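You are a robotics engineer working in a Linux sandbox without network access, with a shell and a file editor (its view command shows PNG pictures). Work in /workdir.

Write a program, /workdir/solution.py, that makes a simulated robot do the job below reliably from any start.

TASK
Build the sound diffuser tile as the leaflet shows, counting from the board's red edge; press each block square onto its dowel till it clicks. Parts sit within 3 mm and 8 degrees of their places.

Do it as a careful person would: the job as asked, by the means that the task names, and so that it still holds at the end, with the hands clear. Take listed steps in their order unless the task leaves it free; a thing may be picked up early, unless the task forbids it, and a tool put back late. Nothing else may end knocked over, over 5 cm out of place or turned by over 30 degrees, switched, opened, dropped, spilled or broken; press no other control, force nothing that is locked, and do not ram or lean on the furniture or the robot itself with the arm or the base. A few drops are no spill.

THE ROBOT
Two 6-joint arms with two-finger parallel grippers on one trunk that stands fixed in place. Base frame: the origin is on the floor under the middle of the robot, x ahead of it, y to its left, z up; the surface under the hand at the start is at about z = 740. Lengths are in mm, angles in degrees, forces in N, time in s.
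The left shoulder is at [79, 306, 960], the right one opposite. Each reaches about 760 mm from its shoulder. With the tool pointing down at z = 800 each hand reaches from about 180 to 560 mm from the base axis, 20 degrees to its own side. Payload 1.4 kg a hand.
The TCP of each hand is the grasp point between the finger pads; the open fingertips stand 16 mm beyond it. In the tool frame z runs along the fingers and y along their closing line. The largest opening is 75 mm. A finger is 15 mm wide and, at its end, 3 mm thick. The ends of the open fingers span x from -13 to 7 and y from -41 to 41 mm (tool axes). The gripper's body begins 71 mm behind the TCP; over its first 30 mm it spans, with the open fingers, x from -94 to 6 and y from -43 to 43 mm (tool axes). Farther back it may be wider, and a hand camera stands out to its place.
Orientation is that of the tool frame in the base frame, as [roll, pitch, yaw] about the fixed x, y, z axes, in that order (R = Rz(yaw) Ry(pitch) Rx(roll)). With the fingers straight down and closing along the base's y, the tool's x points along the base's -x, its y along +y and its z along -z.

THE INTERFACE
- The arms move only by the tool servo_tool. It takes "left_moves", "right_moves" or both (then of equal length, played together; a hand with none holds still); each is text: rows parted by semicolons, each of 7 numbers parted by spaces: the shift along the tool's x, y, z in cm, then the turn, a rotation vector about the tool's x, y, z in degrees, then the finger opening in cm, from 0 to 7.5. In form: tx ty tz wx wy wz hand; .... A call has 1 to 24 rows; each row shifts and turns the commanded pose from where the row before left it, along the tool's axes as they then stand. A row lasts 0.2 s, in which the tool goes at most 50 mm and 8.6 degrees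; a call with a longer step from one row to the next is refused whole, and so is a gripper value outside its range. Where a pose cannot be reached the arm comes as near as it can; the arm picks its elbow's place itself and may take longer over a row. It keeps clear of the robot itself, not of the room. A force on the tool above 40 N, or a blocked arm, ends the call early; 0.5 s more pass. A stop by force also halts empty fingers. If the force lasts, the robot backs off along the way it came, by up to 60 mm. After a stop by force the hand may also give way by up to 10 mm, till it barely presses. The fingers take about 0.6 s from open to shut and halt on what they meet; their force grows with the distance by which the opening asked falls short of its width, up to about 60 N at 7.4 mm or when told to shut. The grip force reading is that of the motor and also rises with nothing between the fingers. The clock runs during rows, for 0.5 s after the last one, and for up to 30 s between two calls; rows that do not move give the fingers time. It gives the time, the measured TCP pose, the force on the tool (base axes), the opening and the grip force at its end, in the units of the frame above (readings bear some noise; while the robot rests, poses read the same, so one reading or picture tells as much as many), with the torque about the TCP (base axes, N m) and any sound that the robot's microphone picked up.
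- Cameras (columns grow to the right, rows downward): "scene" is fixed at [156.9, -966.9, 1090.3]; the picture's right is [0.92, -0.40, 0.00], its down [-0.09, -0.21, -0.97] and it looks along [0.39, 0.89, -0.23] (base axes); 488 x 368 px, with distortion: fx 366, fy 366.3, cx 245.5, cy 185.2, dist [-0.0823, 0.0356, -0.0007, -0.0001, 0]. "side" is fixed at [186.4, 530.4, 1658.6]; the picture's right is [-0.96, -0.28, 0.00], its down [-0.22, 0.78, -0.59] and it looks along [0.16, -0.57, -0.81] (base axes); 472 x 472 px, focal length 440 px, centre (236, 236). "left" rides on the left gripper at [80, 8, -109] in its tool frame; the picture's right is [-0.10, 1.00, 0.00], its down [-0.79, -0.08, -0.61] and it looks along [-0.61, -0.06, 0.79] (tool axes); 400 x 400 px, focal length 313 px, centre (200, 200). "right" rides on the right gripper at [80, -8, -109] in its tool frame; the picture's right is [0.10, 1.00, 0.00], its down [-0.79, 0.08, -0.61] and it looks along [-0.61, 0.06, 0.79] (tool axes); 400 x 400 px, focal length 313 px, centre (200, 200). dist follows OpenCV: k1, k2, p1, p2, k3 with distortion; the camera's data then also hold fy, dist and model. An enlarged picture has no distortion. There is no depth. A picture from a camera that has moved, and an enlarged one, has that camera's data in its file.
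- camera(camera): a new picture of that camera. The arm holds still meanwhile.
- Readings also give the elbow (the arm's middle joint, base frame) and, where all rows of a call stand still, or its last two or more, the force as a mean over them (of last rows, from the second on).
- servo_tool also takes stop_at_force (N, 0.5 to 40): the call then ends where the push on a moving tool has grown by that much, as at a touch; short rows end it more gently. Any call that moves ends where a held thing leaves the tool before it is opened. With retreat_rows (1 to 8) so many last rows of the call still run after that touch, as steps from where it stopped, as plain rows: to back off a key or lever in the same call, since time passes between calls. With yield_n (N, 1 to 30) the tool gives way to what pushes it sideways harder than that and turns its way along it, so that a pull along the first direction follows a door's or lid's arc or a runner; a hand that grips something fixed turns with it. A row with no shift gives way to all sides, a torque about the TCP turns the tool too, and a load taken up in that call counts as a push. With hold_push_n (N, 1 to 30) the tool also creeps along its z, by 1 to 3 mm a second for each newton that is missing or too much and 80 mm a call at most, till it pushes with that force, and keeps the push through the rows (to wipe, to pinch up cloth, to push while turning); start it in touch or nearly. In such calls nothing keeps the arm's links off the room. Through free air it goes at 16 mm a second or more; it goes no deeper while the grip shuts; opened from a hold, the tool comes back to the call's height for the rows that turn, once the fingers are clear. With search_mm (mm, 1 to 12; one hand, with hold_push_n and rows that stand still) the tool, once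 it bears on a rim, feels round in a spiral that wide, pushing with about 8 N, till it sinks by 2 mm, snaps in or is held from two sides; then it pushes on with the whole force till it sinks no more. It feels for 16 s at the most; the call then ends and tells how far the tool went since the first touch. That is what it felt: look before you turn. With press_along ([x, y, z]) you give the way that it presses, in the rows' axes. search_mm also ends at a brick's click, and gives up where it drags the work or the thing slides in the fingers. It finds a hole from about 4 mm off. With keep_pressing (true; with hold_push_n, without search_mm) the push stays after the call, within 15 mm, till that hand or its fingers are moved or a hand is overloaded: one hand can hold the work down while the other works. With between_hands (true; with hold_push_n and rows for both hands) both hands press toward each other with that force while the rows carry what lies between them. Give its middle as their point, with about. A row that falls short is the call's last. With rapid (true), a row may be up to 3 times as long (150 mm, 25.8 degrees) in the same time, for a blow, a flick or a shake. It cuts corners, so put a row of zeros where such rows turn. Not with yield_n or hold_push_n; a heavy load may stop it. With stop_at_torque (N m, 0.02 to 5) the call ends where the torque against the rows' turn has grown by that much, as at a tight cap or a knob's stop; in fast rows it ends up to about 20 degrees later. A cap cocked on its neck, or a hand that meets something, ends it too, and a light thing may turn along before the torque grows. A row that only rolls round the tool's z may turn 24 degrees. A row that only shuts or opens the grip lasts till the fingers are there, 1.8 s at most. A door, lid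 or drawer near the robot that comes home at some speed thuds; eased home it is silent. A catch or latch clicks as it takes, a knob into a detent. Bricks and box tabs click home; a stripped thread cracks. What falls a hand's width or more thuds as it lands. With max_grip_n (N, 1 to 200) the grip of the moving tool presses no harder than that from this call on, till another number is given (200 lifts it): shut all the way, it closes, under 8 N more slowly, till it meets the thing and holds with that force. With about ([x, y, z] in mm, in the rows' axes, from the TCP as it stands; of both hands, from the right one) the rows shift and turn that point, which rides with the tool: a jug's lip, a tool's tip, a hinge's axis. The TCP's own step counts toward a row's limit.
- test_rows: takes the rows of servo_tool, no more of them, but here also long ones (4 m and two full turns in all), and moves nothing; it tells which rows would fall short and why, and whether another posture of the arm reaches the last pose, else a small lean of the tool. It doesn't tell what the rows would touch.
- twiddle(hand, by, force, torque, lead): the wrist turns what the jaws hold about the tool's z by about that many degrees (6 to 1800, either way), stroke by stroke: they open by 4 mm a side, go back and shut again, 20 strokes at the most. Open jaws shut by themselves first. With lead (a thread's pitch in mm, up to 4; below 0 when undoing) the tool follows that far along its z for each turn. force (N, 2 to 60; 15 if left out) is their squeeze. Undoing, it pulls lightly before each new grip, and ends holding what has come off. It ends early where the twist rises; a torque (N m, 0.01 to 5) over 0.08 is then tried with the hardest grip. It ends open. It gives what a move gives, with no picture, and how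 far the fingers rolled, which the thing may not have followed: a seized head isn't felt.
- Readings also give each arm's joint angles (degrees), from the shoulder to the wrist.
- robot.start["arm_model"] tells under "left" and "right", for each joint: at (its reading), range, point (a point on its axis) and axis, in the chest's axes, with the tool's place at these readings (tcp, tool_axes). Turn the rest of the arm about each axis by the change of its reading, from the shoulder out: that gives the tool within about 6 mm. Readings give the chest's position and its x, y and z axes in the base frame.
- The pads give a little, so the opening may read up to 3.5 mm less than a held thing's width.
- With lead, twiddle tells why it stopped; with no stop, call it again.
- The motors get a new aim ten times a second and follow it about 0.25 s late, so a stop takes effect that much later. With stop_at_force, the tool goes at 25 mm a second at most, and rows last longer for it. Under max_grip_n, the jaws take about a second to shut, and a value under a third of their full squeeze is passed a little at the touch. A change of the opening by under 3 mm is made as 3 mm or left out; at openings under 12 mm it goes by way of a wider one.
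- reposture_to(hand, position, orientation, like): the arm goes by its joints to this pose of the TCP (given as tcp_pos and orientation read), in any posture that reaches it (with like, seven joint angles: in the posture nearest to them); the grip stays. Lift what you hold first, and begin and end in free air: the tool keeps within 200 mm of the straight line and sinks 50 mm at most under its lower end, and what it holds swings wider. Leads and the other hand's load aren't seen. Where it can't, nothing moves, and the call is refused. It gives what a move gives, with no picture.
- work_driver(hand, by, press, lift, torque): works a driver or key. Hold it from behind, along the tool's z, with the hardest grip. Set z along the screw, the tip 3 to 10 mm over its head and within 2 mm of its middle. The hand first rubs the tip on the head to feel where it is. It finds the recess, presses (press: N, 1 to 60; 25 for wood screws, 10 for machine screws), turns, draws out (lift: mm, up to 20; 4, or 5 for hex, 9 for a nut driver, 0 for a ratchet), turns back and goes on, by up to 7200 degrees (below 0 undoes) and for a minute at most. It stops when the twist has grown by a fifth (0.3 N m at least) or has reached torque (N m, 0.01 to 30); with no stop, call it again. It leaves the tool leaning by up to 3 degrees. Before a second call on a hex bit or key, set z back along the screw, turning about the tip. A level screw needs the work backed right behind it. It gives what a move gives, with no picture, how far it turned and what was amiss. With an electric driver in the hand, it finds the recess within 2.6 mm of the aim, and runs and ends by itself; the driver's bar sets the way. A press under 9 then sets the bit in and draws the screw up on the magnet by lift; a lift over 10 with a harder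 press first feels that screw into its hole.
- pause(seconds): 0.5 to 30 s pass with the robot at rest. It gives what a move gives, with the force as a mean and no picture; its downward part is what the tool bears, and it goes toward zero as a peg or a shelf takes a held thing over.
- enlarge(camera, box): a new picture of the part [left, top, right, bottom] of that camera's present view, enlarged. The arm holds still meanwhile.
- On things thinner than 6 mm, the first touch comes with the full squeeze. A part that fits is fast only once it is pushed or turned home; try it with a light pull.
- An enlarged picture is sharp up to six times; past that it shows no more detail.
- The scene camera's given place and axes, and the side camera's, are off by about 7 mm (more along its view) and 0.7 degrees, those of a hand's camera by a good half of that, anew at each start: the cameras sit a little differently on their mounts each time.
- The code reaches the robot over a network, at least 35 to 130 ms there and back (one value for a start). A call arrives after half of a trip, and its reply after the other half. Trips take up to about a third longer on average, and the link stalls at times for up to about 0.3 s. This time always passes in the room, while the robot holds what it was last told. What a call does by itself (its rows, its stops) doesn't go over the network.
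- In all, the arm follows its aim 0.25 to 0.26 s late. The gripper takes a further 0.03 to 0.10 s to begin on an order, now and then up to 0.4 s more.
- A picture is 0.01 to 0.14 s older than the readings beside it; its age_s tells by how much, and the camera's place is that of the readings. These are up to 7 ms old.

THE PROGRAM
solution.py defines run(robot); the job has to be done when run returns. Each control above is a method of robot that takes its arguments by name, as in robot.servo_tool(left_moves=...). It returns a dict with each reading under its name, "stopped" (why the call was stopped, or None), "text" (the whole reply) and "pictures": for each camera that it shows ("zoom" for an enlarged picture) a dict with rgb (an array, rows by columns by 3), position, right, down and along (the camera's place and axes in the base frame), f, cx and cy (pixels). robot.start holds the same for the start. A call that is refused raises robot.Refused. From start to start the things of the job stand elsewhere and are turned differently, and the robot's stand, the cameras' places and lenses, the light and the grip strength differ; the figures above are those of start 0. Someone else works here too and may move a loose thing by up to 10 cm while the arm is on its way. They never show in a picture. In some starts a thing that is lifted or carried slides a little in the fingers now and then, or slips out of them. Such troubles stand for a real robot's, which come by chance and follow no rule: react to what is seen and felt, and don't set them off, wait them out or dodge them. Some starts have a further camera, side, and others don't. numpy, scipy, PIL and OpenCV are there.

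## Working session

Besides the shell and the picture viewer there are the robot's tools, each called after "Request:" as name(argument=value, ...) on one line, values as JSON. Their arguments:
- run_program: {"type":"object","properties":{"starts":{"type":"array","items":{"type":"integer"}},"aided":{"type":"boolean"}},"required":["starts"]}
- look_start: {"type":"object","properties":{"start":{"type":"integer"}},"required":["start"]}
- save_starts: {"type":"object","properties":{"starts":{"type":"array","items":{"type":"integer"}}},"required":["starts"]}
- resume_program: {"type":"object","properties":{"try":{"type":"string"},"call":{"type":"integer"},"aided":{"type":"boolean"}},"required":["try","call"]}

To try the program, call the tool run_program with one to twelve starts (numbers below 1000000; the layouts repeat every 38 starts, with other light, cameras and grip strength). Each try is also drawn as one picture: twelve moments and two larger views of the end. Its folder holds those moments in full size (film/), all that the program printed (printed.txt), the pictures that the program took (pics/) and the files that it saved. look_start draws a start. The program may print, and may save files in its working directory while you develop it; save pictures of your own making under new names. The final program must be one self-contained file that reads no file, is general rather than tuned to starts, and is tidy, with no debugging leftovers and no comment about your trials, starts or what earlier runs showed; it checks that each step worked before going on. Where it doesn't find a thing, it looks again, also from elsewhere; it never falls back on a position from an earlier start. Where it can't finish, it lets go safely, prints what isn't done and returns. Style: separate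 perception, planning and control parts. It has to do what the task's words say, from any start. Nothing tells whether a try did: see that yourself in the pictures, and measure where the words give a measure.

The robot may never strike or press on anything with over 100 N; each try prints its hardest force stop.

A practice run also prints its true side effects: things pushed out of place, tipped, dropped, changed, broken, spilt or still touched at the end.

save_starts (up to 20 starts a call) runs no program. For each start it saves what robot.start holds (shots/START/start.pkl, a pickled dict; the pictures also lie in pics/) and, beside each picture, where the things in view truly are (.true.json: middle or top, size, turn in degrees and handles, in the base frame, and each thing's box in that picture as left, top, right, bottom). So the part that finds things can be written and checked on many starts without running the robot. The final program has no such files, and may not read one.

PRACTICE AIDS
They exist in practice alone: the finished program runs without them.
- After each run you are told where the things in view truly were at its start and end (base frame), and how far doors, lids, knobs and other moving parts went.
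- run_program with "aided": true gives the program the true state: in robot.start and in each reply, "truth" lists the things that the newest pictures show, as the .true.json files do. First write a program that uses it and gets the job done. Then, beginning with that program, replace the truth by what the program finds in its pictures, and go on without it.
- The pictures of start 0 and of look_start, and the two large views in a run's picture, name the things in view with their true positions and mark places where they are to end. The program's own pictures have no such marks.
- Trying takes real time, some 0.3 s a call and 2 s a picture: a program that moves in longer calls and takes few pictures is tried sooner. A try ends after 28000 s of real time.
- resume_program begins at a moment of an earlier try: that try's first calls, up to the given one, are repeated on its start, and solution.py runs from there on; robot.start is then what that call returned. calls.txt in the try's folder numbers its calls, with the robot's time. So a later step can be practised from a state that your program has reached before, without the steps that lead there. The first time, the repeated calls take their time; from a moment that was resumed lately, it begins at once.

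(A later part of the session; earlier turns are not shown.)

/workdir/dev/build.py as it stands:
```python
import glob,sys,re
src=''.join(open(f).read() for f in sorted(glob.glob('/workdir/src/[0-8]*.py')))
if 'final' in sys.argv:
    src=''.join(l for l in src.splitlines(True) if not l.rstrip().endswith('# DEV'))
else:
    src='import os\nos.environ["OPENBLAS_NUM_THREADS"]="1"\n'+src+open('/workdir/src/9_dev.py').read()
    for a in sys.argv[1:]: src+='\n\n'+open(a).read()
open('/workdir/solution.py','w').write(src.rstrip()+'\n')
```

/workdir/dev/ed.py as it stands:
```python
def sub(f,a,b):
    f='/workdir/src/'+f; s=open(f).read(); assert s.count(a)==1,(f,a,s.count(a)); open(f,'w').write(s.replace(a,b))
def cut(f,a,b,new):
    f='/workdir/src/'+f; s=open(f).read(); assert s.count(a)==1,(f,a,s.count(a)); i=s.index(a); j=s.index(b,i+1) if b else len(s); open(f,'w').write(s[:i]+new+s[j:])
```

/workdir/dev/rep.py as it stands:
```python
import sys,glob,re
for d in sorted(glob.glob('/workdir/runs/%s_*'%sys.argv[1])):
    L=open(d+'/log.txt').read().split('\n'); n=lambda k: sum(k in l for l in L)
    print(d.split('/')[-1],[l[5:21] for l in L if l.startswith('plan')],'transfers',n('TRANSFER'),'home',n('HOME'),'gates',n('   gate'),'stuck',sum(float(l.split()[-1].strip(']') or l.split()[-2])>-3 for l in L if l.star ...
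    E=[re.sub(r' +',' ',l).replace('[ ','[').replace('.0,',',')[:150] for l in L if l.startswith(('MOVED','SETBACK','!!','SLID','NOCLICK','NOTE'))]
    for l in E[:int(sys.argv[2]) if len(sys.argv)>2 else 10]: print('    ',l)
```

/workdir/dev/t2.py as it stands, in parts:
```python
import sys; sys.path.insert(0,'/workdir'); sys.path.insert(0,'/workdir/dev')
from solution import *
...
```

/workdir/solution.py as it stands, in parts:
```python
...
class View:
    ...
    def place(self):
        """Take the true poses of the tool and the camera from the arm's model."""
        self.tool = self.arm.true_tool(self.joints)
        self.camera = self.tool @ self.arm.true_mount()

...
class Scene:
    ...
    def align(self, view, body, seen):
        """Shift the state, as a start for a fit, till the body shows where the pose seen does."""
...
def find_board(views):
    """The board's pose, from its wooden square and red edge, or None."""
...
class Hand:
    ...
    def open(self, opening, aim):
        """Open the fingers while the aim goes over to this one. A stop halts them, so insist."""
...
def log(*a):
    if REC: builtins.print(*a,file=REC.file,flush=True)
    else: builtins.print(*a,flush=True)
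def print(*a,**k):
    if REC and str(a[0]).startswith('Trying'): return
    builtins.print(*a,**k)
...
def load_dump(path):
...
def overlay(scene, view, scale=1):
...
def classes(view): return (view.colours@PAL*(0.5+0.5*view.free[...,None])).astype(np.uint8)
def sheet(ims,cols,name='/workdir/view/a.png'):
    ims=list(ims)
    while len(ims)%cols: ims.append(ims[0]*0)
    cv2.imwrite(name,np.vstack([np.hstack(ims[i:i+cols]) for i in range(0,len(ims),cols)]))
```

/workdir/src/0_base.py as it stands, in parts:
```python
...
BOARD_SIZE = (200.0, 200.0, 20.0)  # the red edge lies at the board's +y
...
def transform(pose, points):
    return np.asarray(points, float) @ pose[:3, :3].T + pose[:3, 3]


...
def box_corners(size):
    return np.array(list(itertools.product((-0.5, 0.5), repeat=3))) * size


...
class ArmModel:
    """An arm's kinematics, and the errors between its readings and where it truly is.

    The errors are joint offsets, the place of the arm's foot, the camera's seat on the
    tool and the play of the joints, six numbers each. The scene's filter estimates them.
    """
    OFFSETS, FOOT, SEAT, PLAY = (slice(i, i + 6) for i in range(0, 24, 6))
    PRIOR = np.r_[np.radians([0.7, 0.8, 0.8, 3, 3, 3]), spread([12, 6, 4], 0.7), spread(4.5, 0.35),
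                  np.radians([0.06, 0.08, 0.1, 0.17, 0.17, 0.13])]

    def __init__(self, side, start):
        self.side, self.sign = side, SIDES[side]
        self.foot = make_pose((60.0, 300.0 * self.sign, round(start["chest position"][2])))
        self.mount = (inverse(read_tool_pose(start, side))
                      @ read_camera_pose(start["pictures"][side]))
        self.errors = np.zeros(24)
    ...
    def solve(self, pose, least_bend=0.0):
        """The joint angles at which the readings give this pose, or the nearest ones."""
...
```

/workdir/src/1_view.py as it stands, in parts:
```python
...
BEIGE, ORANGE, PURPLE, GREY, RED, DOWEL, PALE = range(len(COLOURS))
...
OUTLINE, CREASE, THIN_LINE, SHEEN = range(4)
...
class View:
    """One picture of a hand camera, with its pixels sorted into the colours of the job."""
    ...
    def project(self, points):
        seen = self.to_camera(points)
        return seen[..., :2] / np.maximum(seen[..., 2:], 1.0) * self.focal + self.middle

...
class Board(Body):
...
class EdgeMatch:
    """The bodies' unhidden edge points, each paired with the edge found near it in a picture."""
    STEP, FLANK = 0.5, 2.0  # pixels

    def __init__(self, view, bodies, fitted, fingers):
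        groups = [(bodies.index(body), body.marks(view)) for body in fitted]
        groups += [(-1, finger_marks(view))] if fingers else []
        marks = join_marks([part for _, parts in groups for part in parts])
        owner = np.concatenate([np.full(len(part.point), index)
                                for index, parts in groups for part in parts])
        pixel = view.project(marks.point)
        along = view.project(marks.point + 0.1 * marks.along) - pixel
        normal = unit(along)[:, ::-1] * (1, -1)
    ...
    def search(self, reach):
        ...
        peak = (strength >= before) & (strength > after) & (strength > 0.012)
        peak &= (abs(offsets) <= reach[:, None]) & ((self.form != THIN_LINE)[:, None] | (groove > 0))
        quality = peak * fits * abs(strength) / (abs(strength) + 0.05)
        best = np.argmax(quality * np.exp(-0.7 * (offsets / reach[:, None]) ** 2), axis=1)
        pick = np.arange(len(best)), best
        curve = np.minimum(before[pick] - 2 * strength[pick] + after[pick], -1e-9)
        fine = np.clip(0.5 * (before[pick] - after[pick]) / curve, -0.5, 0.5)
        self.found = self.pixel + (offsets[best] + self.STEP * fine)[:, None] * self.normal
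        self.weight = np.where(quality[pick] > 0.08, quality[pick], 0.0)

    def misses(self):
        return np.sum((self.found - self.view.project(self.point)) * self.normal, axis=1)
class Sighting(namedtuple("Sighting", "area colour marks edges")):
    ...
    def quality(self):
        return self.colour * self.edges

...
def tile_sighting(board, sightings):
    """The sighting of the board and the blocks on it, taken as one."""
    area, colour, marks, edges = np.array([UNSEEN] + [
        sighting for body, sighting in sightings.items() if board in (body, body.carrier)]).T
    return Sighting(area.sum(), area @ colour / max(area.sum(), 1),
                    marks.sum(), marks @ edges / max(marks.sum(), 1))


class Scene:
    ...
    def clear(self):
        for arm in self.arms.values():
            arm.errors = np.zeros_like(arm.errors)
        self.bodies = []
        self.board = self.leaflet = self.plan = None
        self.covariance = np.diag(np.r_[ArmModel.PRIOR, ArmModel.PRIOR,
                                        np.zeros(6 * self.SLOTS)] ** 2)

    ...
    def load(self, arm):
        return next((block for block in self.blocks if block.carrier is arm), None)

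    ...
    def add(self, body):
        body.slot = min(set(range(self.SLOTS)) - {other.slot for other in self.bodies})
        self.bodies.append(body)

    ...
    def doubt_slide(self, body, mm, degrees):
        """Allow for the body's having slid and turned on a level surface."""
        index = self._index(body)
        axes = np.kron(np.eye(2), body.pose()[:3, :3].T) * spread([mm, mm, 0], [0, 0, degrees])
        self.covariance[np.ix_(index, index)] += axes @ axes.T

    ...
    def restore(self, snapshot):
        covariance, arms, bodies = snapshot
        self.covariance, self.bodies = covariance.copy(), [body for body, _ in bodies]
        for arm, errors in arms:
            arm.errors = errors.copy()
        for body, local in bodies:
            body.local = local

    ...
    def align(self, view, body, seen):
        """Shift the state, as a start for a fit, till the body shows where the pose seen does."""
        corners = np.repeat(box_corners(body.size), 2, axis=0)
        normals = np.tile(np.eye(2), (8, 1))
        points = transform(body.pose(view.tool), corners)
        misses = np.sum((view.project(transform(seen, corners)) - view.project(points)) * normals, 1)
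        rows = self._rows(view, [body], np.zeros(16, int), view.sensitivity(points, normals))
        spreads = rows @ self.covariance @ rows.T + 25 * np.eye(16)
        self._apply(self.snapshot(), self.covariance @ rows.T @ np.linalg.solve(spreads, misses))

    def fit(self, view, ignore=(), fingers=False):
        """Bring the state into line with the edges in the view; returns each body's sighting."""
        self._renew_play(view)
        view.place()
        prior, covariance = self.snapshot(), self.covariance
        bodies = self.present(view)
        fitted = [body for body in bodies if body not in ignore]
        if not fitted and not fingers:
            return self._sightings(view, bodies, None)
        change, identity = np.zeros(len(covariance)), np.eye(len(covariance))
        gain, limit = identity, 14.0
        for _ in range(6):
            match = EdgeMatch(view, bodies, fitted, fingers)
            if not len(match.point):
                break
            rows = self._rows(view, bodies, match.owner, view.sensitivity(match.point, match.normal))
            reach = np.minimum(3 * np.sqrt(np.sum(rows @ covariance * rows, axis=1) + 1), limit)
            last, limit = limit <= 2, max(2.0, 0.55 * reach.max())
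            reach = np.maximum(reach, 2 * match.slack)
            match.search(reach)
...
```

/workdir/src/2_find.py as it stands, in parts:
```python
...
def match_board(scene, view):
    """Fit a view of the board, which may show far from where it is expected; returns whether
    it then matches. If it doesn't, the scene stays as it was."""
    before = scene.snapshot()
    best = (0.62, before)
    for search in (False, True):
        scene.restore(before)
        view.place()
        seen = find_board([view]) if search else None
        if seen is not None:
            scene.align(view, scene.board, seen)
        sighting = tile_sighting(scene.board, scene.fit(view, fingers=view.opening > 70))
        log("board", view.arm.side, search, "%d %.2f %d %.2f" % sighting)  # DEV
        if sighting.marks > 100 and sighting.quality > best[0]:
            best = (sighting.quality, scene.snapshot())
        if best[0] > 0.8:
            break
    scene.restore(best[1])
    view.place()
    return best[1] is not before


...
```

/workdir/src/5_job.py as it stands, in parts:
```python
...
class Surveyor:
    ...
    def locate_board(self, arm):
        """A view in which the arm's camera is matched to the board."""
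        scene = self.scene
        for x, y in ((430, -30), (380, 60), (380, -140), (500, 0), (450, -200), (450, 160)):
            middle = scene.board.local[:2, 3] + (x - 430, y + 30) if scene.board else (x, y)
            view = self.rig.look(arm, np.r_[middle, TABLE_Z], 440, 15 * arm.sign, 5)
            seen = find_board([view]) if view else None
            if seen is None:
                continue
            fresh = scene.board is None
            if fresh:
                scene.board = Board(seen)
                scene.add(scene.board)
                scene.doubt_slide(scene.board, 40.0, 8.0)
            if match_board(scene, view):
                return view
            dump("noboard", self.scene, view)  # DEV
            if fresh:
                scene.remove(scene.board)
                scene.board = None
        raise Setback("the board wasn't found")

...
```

```bash
cd /workdir; python3 dev/rep.py 029 7
```

```text
029_start16 ['pbgobgopo-pbgobg'] transfers 17 home 7 gates 5 stuck 0 thread 7 0 press 7 doubt 7
     SETBACK 217.6 113 the beige block isn't under the fingers
     MOVED 128 244.1 orange block [349, -197, 767.0] -150.0 0
     MOVED 128 244.1 beige block [314, -164, 759.0] 114.0 90
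     !! 128 244.1 stopped in row 6 (right hand): the held thing left the tool; the commanded pose is now the measured one ['stopped in row 6 (right hand): 
     SETBACK 244.9 129 the block slipped from the right hand
     SETBACK 392.7 194 the beige block isn't under the fingers
     SLID 69 252 [0.2 0.5 -2.1] [-3.3 -0.1 -0.2]
029_start17 [] transfers 0 home 0 gates 0 stuck 0 thread 0 0 press 0 doubt 0
     SETBACK 57.1 28 the board wasn't found
     SETBACK 120.0 55 the board wasn't found
     SETBACK 183.0 82 the board wasn't found
     SETBACK 241.4 109 the board wasn't found
     SETBACK 302.0 136 the board wasn't found
     SETBACK 366.4 163 the board wasn't found
     SETBACK 429.2 190 the board wasn't found
029_start18 ['pbgobgopo-pbgobg'] transfers 16 home 15 gates 24 stuck 1 thread 16 1 press 15 doubt 4
029_start20 ['pbgobgopo-pbgobg'] transfers 21 home 15 gates 23 stuck 0 thread 15 0 press 15 doubt 15
     MOVED 61 124.4 beige block [487, -364, 755.0] 35.0 0
     SETBACK 124.4 62 the beige block isn't under the fingers
     SETBACK 175.6 89 the beige block isn't where it was
     SLID 51 157 [0.3 -0.4 4.1] [-1.7 0.7 0. ]
     !! 547 1066.7 None ["left hand out of reach, approached as far as the arm can: row 1 (row 1: the arm can't take that pose from this posture; short by 
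029_start21 ['pbgobgopo-pbgobg'] transfers 15 home 15 gates 24 stuck 1 thread 15 0 press 15 doubt 11
     SLID 58 202 [0. 0.2 -3.2] [-1.2 -0.9 -0.2]
     SLID 88 336 [0. -0.1 -4.5] [-1.3 -0.1 0.2]
     SLID 109 426 [-0.2 0.3 -5. ] [0.1 -0.3 -0.9]
029_start22 ['pbgobgopo-pbgobg'] transfers 28 home 15 gates 24 stuck 1 thread 15 0 press 15 doubt 23
     SLID 34 96 [-0.4 -0.2 -4.9] [-0.3 -0.6 -0.2]
     SLID 38 119 [3.7 0. -4. ] [0.1 -0.8 -0.1]
     MOVED 128 246.7 beige block [530, -271, 755.0] 116.0 0
     SETBACK 246.7 129 the beige block isn't under the fingers
     SETBACK 259.1 137 the beige block isn't where it was
     SETBACK 310.0 152 the beige block has its hole at the other end
     SETBACK 315.2 156 the beige block has its hole at the other end
029_start24 ['pbgobgopo-pbgobg'] transfers 20 home 15 gates 51 stuck 0 thread 16 2 press 15 doubt 41
     SLID 49 172 [-0.2 -2.6 0.1] [-0.3 0.4 0.3]
     SLID 119 475 [7.4 -1.8 3.3] [-2.5 -21.4 -2.2]
     SETBACK 907.6 475 the grey block has slid in the fingers
     SLID 120 479 [-7.5 1.4 -0.8] [1.7 21.2 1.3]
     SLID 124 494 [-1.7 -0.6 -4.7] [-1.5 6.2 -0.7]
     SETBACK 940.7 494 the grey block has slid in the fingers
     SLID 125 498 [1.5 0.5 4.7] [1.2 -6.1 -0.2]
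029_start26 ['pbgobgopo-pbgobg'] transfers 15 home 15 gates 23 stuck 0 thread 15 0 press 15 doubt 11
     SLID 37 112 [-0.2 -2.8 0.2] [-0.2 0.1 0.2]
029_start27 ['None [633.6 -37.', 'pbgobgopo-pbgobp'] transfers 13 home 11 gates 15 stuck 0 thread 12 1 press 11 doubt 7
     SLID 34 193 [0.1 0.3 -2.1] [0.1 -2.2 0.7]
     SLID 39 269 [0. 0.7 -1. ] [2.4 0. 0.1]
     SLID 63 581 [0. -0.2 -5.8] [5.9 0.1 0.1]
     SETBACK 974.1 581 the orange block has slid in the fingers
     SLID 77 751 [1.2 -0.1 -1.5] [0.2 2.1 -0.9]
     !! 913 1517.8 stopped in row 5 (right hand): the held thing left the tool; the commanded pose is now the measured one ['stopped in row 5 (right hand):
     SETBACK 1518.6 914 the block slipped from the right hand
029_start28 ['pbgobgopo-pbgobg'] transfers 16 home 15 gates 23 stuck 0 thread 15 0 press 15 doubt 10
     SLID 32 88 [0.5 0.1 -3.4] [0. -2.1 -0.5]
     SLID 76 287 [0.1 -0.8 -5. ] [-2. 0.1 -0.1]
     SLID 80 311 [-0.1 -0.2 -20.5] [-0.4 -0.7 -0.6]
     MOVED 312 591.0 purple block [486, -117, 887.0] 96.0 1
     SLID 103 422 [-0.2 -1.1 -3.3] [0.2 0.3 -0.4]
     MOVED 423 787.7 grey block [479, -37, 942.0] 7.0 1
     MOVED 425 789.6 grey block [484, -37, 922.0] 6.0 1
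029_start29 ['pbgobgopo-pbgobg'] transfers 15 home 15 gates 23 stuck 0 thread 16 1 press 15 doubt 4
     SLID 49 162 [0.1 -1.9 -1.9] [-1.6 0.1 -0.2]
     SLID 68 248 [1.1 -0.1 -3.1] [-0. -3.4 -0.1]
     !! 364 677.9 None ["left hand out of reach, approached as far as the arm can: row 1 (row 1: the arm can't take that pose from this posture; short by 0
     SLID 104 412 [0.6 0.1 -2.6] [-0.1 -0.3 -0.3]
029_start30 ['pbgobgopo-pbgobg'] transfers 15 home 15 gates 23 stuck 0 thread 15 0 press 15 doubt 6
     SLID 109 423 [-0.8 -0.1 -3.1] [0.4 0.8 0. ]
```

```bash
cd /workdir; head -12 runs/029_start17/log.txt | cut -c1-150; ls runs/029_start17/dump | head -5; head -24 runs/029_start27/log.txt | cut -c1-100 | tr '\n' ';'; cat > /tmp/g.py <<'EOF'
import sys,glob; sys.path.insert(0,'/workdir')
from solution import *
ims=[]
for f in sorted(glob.glob('runs/029_start17/dump/*'))[:2]+sorted(glob.glob('runs/029_start27/dump/*survey*'))[10:12]:
    sc,v=load_dump(f); ims+= [v.rgb[...,::-1].astype(np.uint8),classes(v)]; print(f,v.arm.side,v.arm.neutral.round(2).tolist())
sheet(ims,4)
EOF
python3 /tmp/g.py
```

```text
board left False 20241 0.97 389 0.93
board left False 34452 0.99 452 0.96
board left False 48744 0.99 485 0.94
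board left False 44442 0.99 482 0.94
board left False 42192 0.95 479 0.82
board left True 42192 0.95 479 0.83
board right False 21195 0.41 405 0.08
board right True 13131 0.98 349 0.19
board right False 26577 0.44 391 0.23
board right True 13932 0.98 315 0.24
board right False 18495 0.41 381 0.08
board right True 11475 0.83 316 0.21
001_noboard.pkl
002_noboard.pkl
003_noboard.pkl
004_noboard.pkl
005_noboard.pkl
board left False 23670 0.98 412 0.94;board left False 34650 0.99 436 0.96;board left False 47889 0.99 457 0.93;board left False 43983 0.99 470 0.91;board left False 41157 0.98 471 0.84;board right False 22545 0.98 406 0.53;board right True 22626 0.98 411 0.82;board right False 35838 0.98 452 0.88;board right False 52029 0.99 478 0.94;board right False 48384 0.99 483 0.90;board right False 43263 0.97 482 0.82;plan None [633.6 -37.  871.7];plan pbgobgopo-pbgobp [636.  -37.7 871. ];guess grey [337.7 126.5] 0.79 [  1.  792.5];guess grey [ 468.5 -284.3] 0.69 [  1.  792.5];guess grey [ 390.8 -317. ] 0.78 [  1.  792.5];guess grey [615.6 240.4] 0.73 [  1.  792.5];guess grey [ 170.6 -393.1] 0.51 [  1.  792.5];guess grey [278.1 404.4] 0.09 [  1.  792.5];guess grey [659.  177.4] 0.3 [  1.  792.5];guess grey [380.2 395.2] 0.22 [  1.  792.5];guess purple [327.2 195.1] 0.79 [  1. 780.];guess purple [462.4 244.5] 0.74 [  1. 780.];guess purple [ 508.9 -190.3] 0.72 [  1. 780.];runs/029_start17/dump/001_noboard.pkl right [-0.029999999329447746, -0.0]
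runs/029_start17/dump/002_noboard.pkl right [-0.029999999329447746, 0.0]
runs/029_start27/dump/011_survey.pkl right [0.019999999552965164, 0.07999999821186066]
runs/029_start27/dump/012_survey.pkl right [0.019999999552965164, 0.07999999821186066]
```

View /workdir/view/a.png

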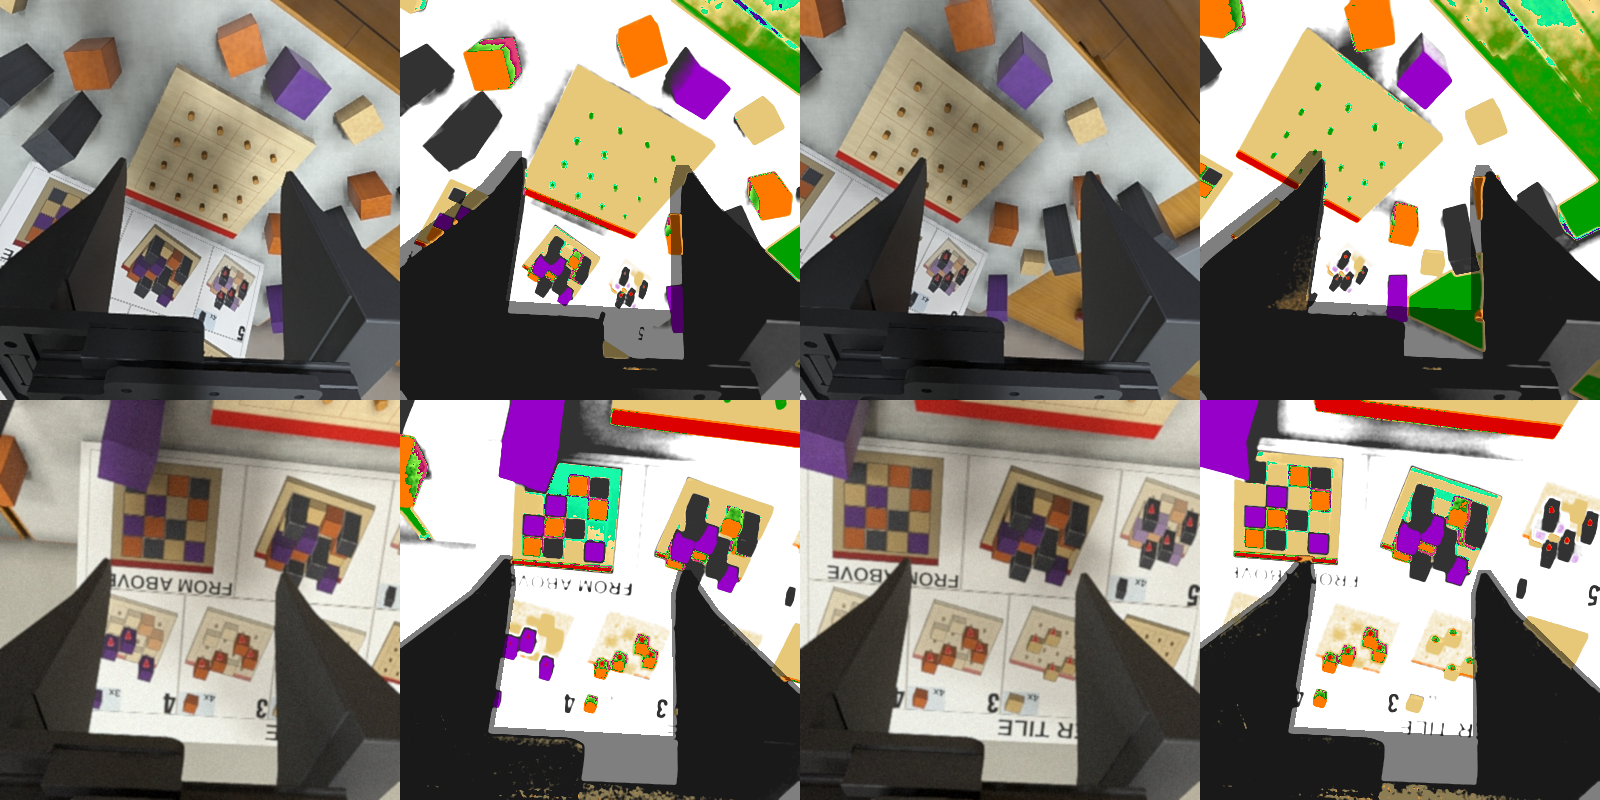

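```bash
cd /workdir; cat > /tmp/g.py <<'EOF'
import sys,glob; sys.path.insert(0,'/workdir')
from solution import *
ims=[]
for f in sorted(glob.glob('runs/029_start17/dump/*'))[:4]:
    sc,v=load_dump(f); seen=find_board([v]); B=sc.board.local
    print(B[:3,3],np.degrees(np.arctan2(B[1,0],B[0,0])),'seen',seen[:3,3],np.degrees(np.arctan2(seen[1,0],seen[0,0])))
    sc.board.local=seen; ims.append(overlay(sc,v)); sc.board.local=B
    sc.align(v,sc.board,seen); v.place(); ims.append(overlay(sc,v)); print(np.degrees(v.arm.errors[:6]),v.arm.errors[6:9],v.arm.errors[12:15])
sheet(ims,4)
EOF
python3 /tmp/g.py
```

```text
[463.4  14.  750. ] -87.67499621650718 seen [576. 120. 750.] -96.0
[ 0.1 -0.7  0.1  8.6 -1.7  4.5] [-18.1  -6.3   2.4] [ 3.  -2.3 -3.8]
[463.4  14.  750. ] -87.67499621650718 seen [552.  96. 750.] -100.0
[ 0.3 -0.5  0.1  8.3 -0.3  5.7] [-17.1  -4.8   1.9] [ 2.8 -0.9 -3.2]
[463.4  14.  750. ] -87.67499621650718 seen [572.  52. 750.] -91.99999999999999
[ 0.2 -0.5  0.1  5.2  0.4  3.6] [-19.1  -3.6   1.3] [ 2.9 -1.3 -2. ]
[463.4  14.  750. ] -87.67499621650718 seen [572. 104. 750.] -96.0
[ 0.1 -0.6  0.1  7.5 -0.2  4.3] [-15.8  -5.2   2.2] [ 1.9 -1.9 -3.8]
```

View /workdir/view/a.png

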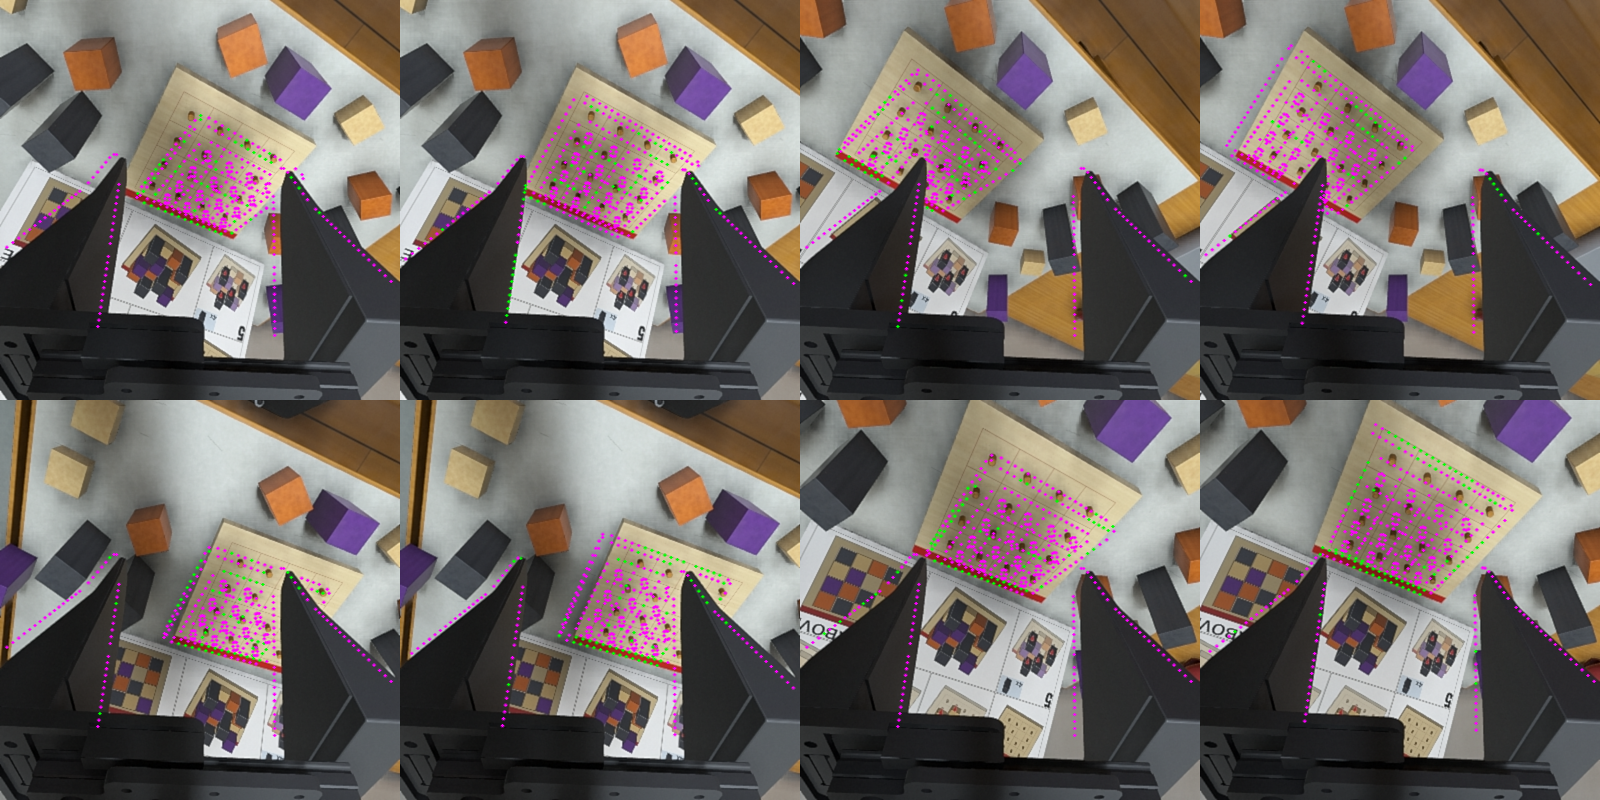

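```bash
cd /workdir; cat > /tmp/e.py <<'EOF'
import sys; sys.path.insert(0,'/workdir/dev')
from ed import *
sub('1_view.py','''    def fit(self, view, ignore=(), fingers=False):
        """Bring the state into line with the edges in the view; returns each body's sighting."""''','''    def fit(self, view, ignore=(), fingers=False, limit=EdgeMatch.NEAR):
        """Bring the state into line with the edges in the view, which lie up to limit pixels from
        where they are expected; returns each body's sighting."""''')
sub('1_view.py','''        change, identity = np.zeros(len(covariance)), np.eye(len(covariance))
        gain, limit = identity, 14.0
        for _ in range(6):''','''        change = np.zeros(len(covariance))
        gain = identity = np.eye(len(covariance))
        for _ in range(6 if limit <= EdgeMatch.NEAR else 9):''')
sub('1_view.py','''    STEP, FLANK = 0.5, 2.0  # pixels
''','''    STEP, FLANK = 0.5, 2.0  # pixels
    NEAR = 14.0  # pixels; beyond this, one grid line or dowel could be taken for the next
''')
sub('1_view.py','''        self.weight = np.where(quality[pick] > 0.08, quality[pick], 0.0)
''','''        self.weight = np.where(quality[pick] > 0.08, quality[pick], 0.0)
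        self.weight[(reach > self.NEAR) & ((self.form == THIN_LINE) | (self.colour == DOWEL))] = 0
''')
cut('2_find.py','    for search in (False, True):','        if sighting.marks > 100','''    for searches, limit in ((0, EdgeMatch.NEAR), (1, 45.0), (1, EdgeMatch.NEAR), (3, 30.0), (1, 80.0)):
        scene.restore(before)
        view.place()
        for _ in range(searches):
            seen = find_board([view])
            if seen is not None:
                scene.align(view, scene.board, seen)
        sighting = tile_sighting(scene.board, scene.fit(view, (), view.opening > 70, limit))
        log("board", view.arm.side, searches, limit, "%d %.2f %d %.2f" % sighting)  # DEV
''')
sub('1_view.py','''np.linalg.solve(spreads, misses))
''','''np.linalg.solve(spreads, misses))
        view.place()
''')
sub('0_base.py','[0.7, 0.8, 0.8, 3, 3, 3]','[0.7, 0.8, 0.8, 4, 4, 4]')
sub('5_job.py','scene.doubt_slide(scene.board, 40.0, 8.0)','scene.doubt_slide(scene.board, 80.0, 10.0)')
EOF
python3 /tmp/e.py; python3 dev/build.py; cat > dev/t6.py <<'EOF'
# first board match under large wrist errors
import sys,glob; sys.path.insert(0,'/workdir')
import solution as S
from solution import *
rng=np.random.default_rng(int(sys.argv[1])); L=[]; S.log=lambda *a:L.append(a)
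for f in sys.argv[2:]:
    sc0,v0=load_dump(f)
    if 'noboard' in f:
        sc0.covariance[24:48,24:48]=np.diag(ArmModel.PRIOR**2); print(match_board(sc0,v0),np.degrees(v0.arm.errors[:6]),L)
    out=[]
    for i in range(8):
        sc,v=load_dump(f); B=sc0.board.local; sc.clear(); d=rng.uniform(-13,13,3); fresh=i%2
        v.arm.errors[3:6]=v0.arm.errors[3:6]+np.radians(d); v=View(v.arm,v.picture,v.opening)
        seen=find_board([v]); L.clear()
        if seen is None: out.append('NONE%s'%d.round()); continue
        sc.board=Board(seen if fresh else B); sc.add(sc.board); sc.doubt_slide(sc.board,*((80,10) if fresh else (10,.5)))
        ok=match_board(sc,v); e=np.linalg.norm(v.project(transform(sc.board.local,box_corners(BOARD_SIZE)))-v0.project(transform(B,box_corners(BOARD_SIZE))),axis=1).max()
        out.append('%s%d'%('kf'[fresh],len(L)) if ok and e<3 else '%s%s%s'%('WRONG' if ok else 'FAIL','kf'[fresh],d.round()))
    print(f[5:16],' '.join(out),flush=True)
EOF
(timeout 570 python3 dev/t6.py 1 runs/029_start17/dump/001* runs/029_start{16,18,20,21}/dump/001* > /tmp/a.txt 2>&1 &) ; timeout 570 python3 dev/t6.py 2 runs/029_start17/dump/003* runs/029_start{22,24,26,27}/dump/006*; sleep 10; cat /tmp/a.txt; python3 - <<'EOF'
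import pickle,glob,numpy as np
for r in sorted(glob.glob('/workdir/runs/02[189]_*')):
    f=sorted(glob.glob(r+'/dump/*'))[-1]; A=pickle.load(open(f,'rb'))['state']['arms']
    print(r.split('start')[1],*[np.degrees(A[k][0][3:6]).round().astype(int) for k in A],end='; ')
EOF
```

```text
True [-0.3  0.6  0.5  8.2  1.8  2.4] [('board', 'right', 0, 14.0, '18126 0.42 378 0.06'), ('board', 'right', 1, 45.0, '12744 0.98 296 0.96')]
029_start17 k4 FAILf[-11.   3.   6.] k2 f1 k2 f2 k2 f2
029_start22 k2 f1 k2 f2 k2 f1 k2 f1
029_start24 k2 f1 k2 f1 k2 FAILf[-10. -12.   9.] k2 f1
029_start26 k2 f1 FAILk[  5.   1. -12.] WRONGf[-5. 11.  7.] FAILk[-13.  -5. -13.] f1 k2 FAILf[-12.  -3.  -3.]
029_start27 k5 FAILf[-8. -2. -5.] k2 f2 FAILk[  2.   7. -11.] f5 k5 FAILf[-12.  12.   3.]
False [0. 0. 0. 0. 0. 0.] [('board', 'right', 0, 14.0, '21267 0.41 403 0.06'), ('board', 'right', 1, 45.0, '16497 0.99 393 0.32'), ('board', 'right', 1, 14.0, '13149 0.98 349 0.19'), ('board', 'right', 3, 30.0, '13716 0.98 372 0.33'), ('board', 'right', 1, 80.0, '16443 0.99 392 0.28')]
029_start17 FAILk[ 0. 12. -9.] WRONGf[12. -5. -2.] WRONGk[ 9. -2.  1.] FAILf[-12.   7.   1.] FAILk[-4.  7. -5.] FAILf[ -1. -10.  -3.] WRONGk[-8. -6.  7.] FAILf[-6. -0. 12.]
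029_start16 k2 FAILf[-6. -9. 12.] k4 f1 k2 FAILf[-11.   4.   9.] k3 f1
029_start18 k5 f5 k5 f1 k5 f1 k5 f2
029_start20 k2 FAILf[-12.   5.  11.] k2 f5 k2 f2 k2 FAILf[-13.  -6.  -2.]
38 [-1  2 -2] [2 1 3]; 39 [ 3 -2  1] [-2 -2  2]; 41 [ 2 -1  1] [ 4 -2 -1]; 46 [ 2 -1 -1] [ 4  1 -1]; 48 [-3 -2  4] [0 0 2]; 51 [ 1  2 -1] [-2  2 -1]; 53 [ 2 -1  1] [-1  1  3]; 61 [ 2 -1 -3] [-3  1  4]; 76 [-1  2 -2] [2 1 3]; 77 [ 3 -2  1] [-2 -2  2]; 79 [ 2 -1  1] [ 4 -2 -1]; 84 [ 2 -1 -1] [ 4  1 -1]; 86 [-2 -2  4] [1 0 1]; 89 [ 1  2 -1] [-2  2 -1]; 91 [ 2 -1  1] [-1  1  3]; 99 [ 2 -1 -3] [-2  1  4]; 16 [-1 -1  1] [ 1 -1  1]; 17 [ 2  1 -2] [0 0 0]; 18 [ 1 -1  0] [0 1 1]; 20 [ 1 -1  0] [-2  2  2]; 21 [ 1  2 -3] [-2  1  0]; 22 [-4 -2  2] [-3  0  4]; 24 [ 0 -2 -2] [-5  1  0]; 26 [0 1 0] [-2 -1 -1]; 27 [-1  1  0] [-3 -1  0]; 28 [-1  2 -2] [3 1 1]; 29 [ 0 -1  0] [-2  2  0]; 30 [-4  2  0] [-1  2 -3]; 
```

```bash
cd /workdir; ls; wc -l src/*.py; ls runs | tail -15
```

```text
dev
exp
pics
runs
shots
solution.py
src
start0
view
   247 src/0_base.py
   628 src/1_view.py
   313 src/2_find.py
   477 src/3_planning.py
   167 src/4_control.py
   552 src/5_job.py
    90 src/9_dev.py
  2474 total
028_start89
028_start91
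028_start99
029_start16
029_start17
029_start18
029_start20
029_start21
029_start22
029_start24
029_start26
029_start27
029_start28
029_start29
029_start30
```

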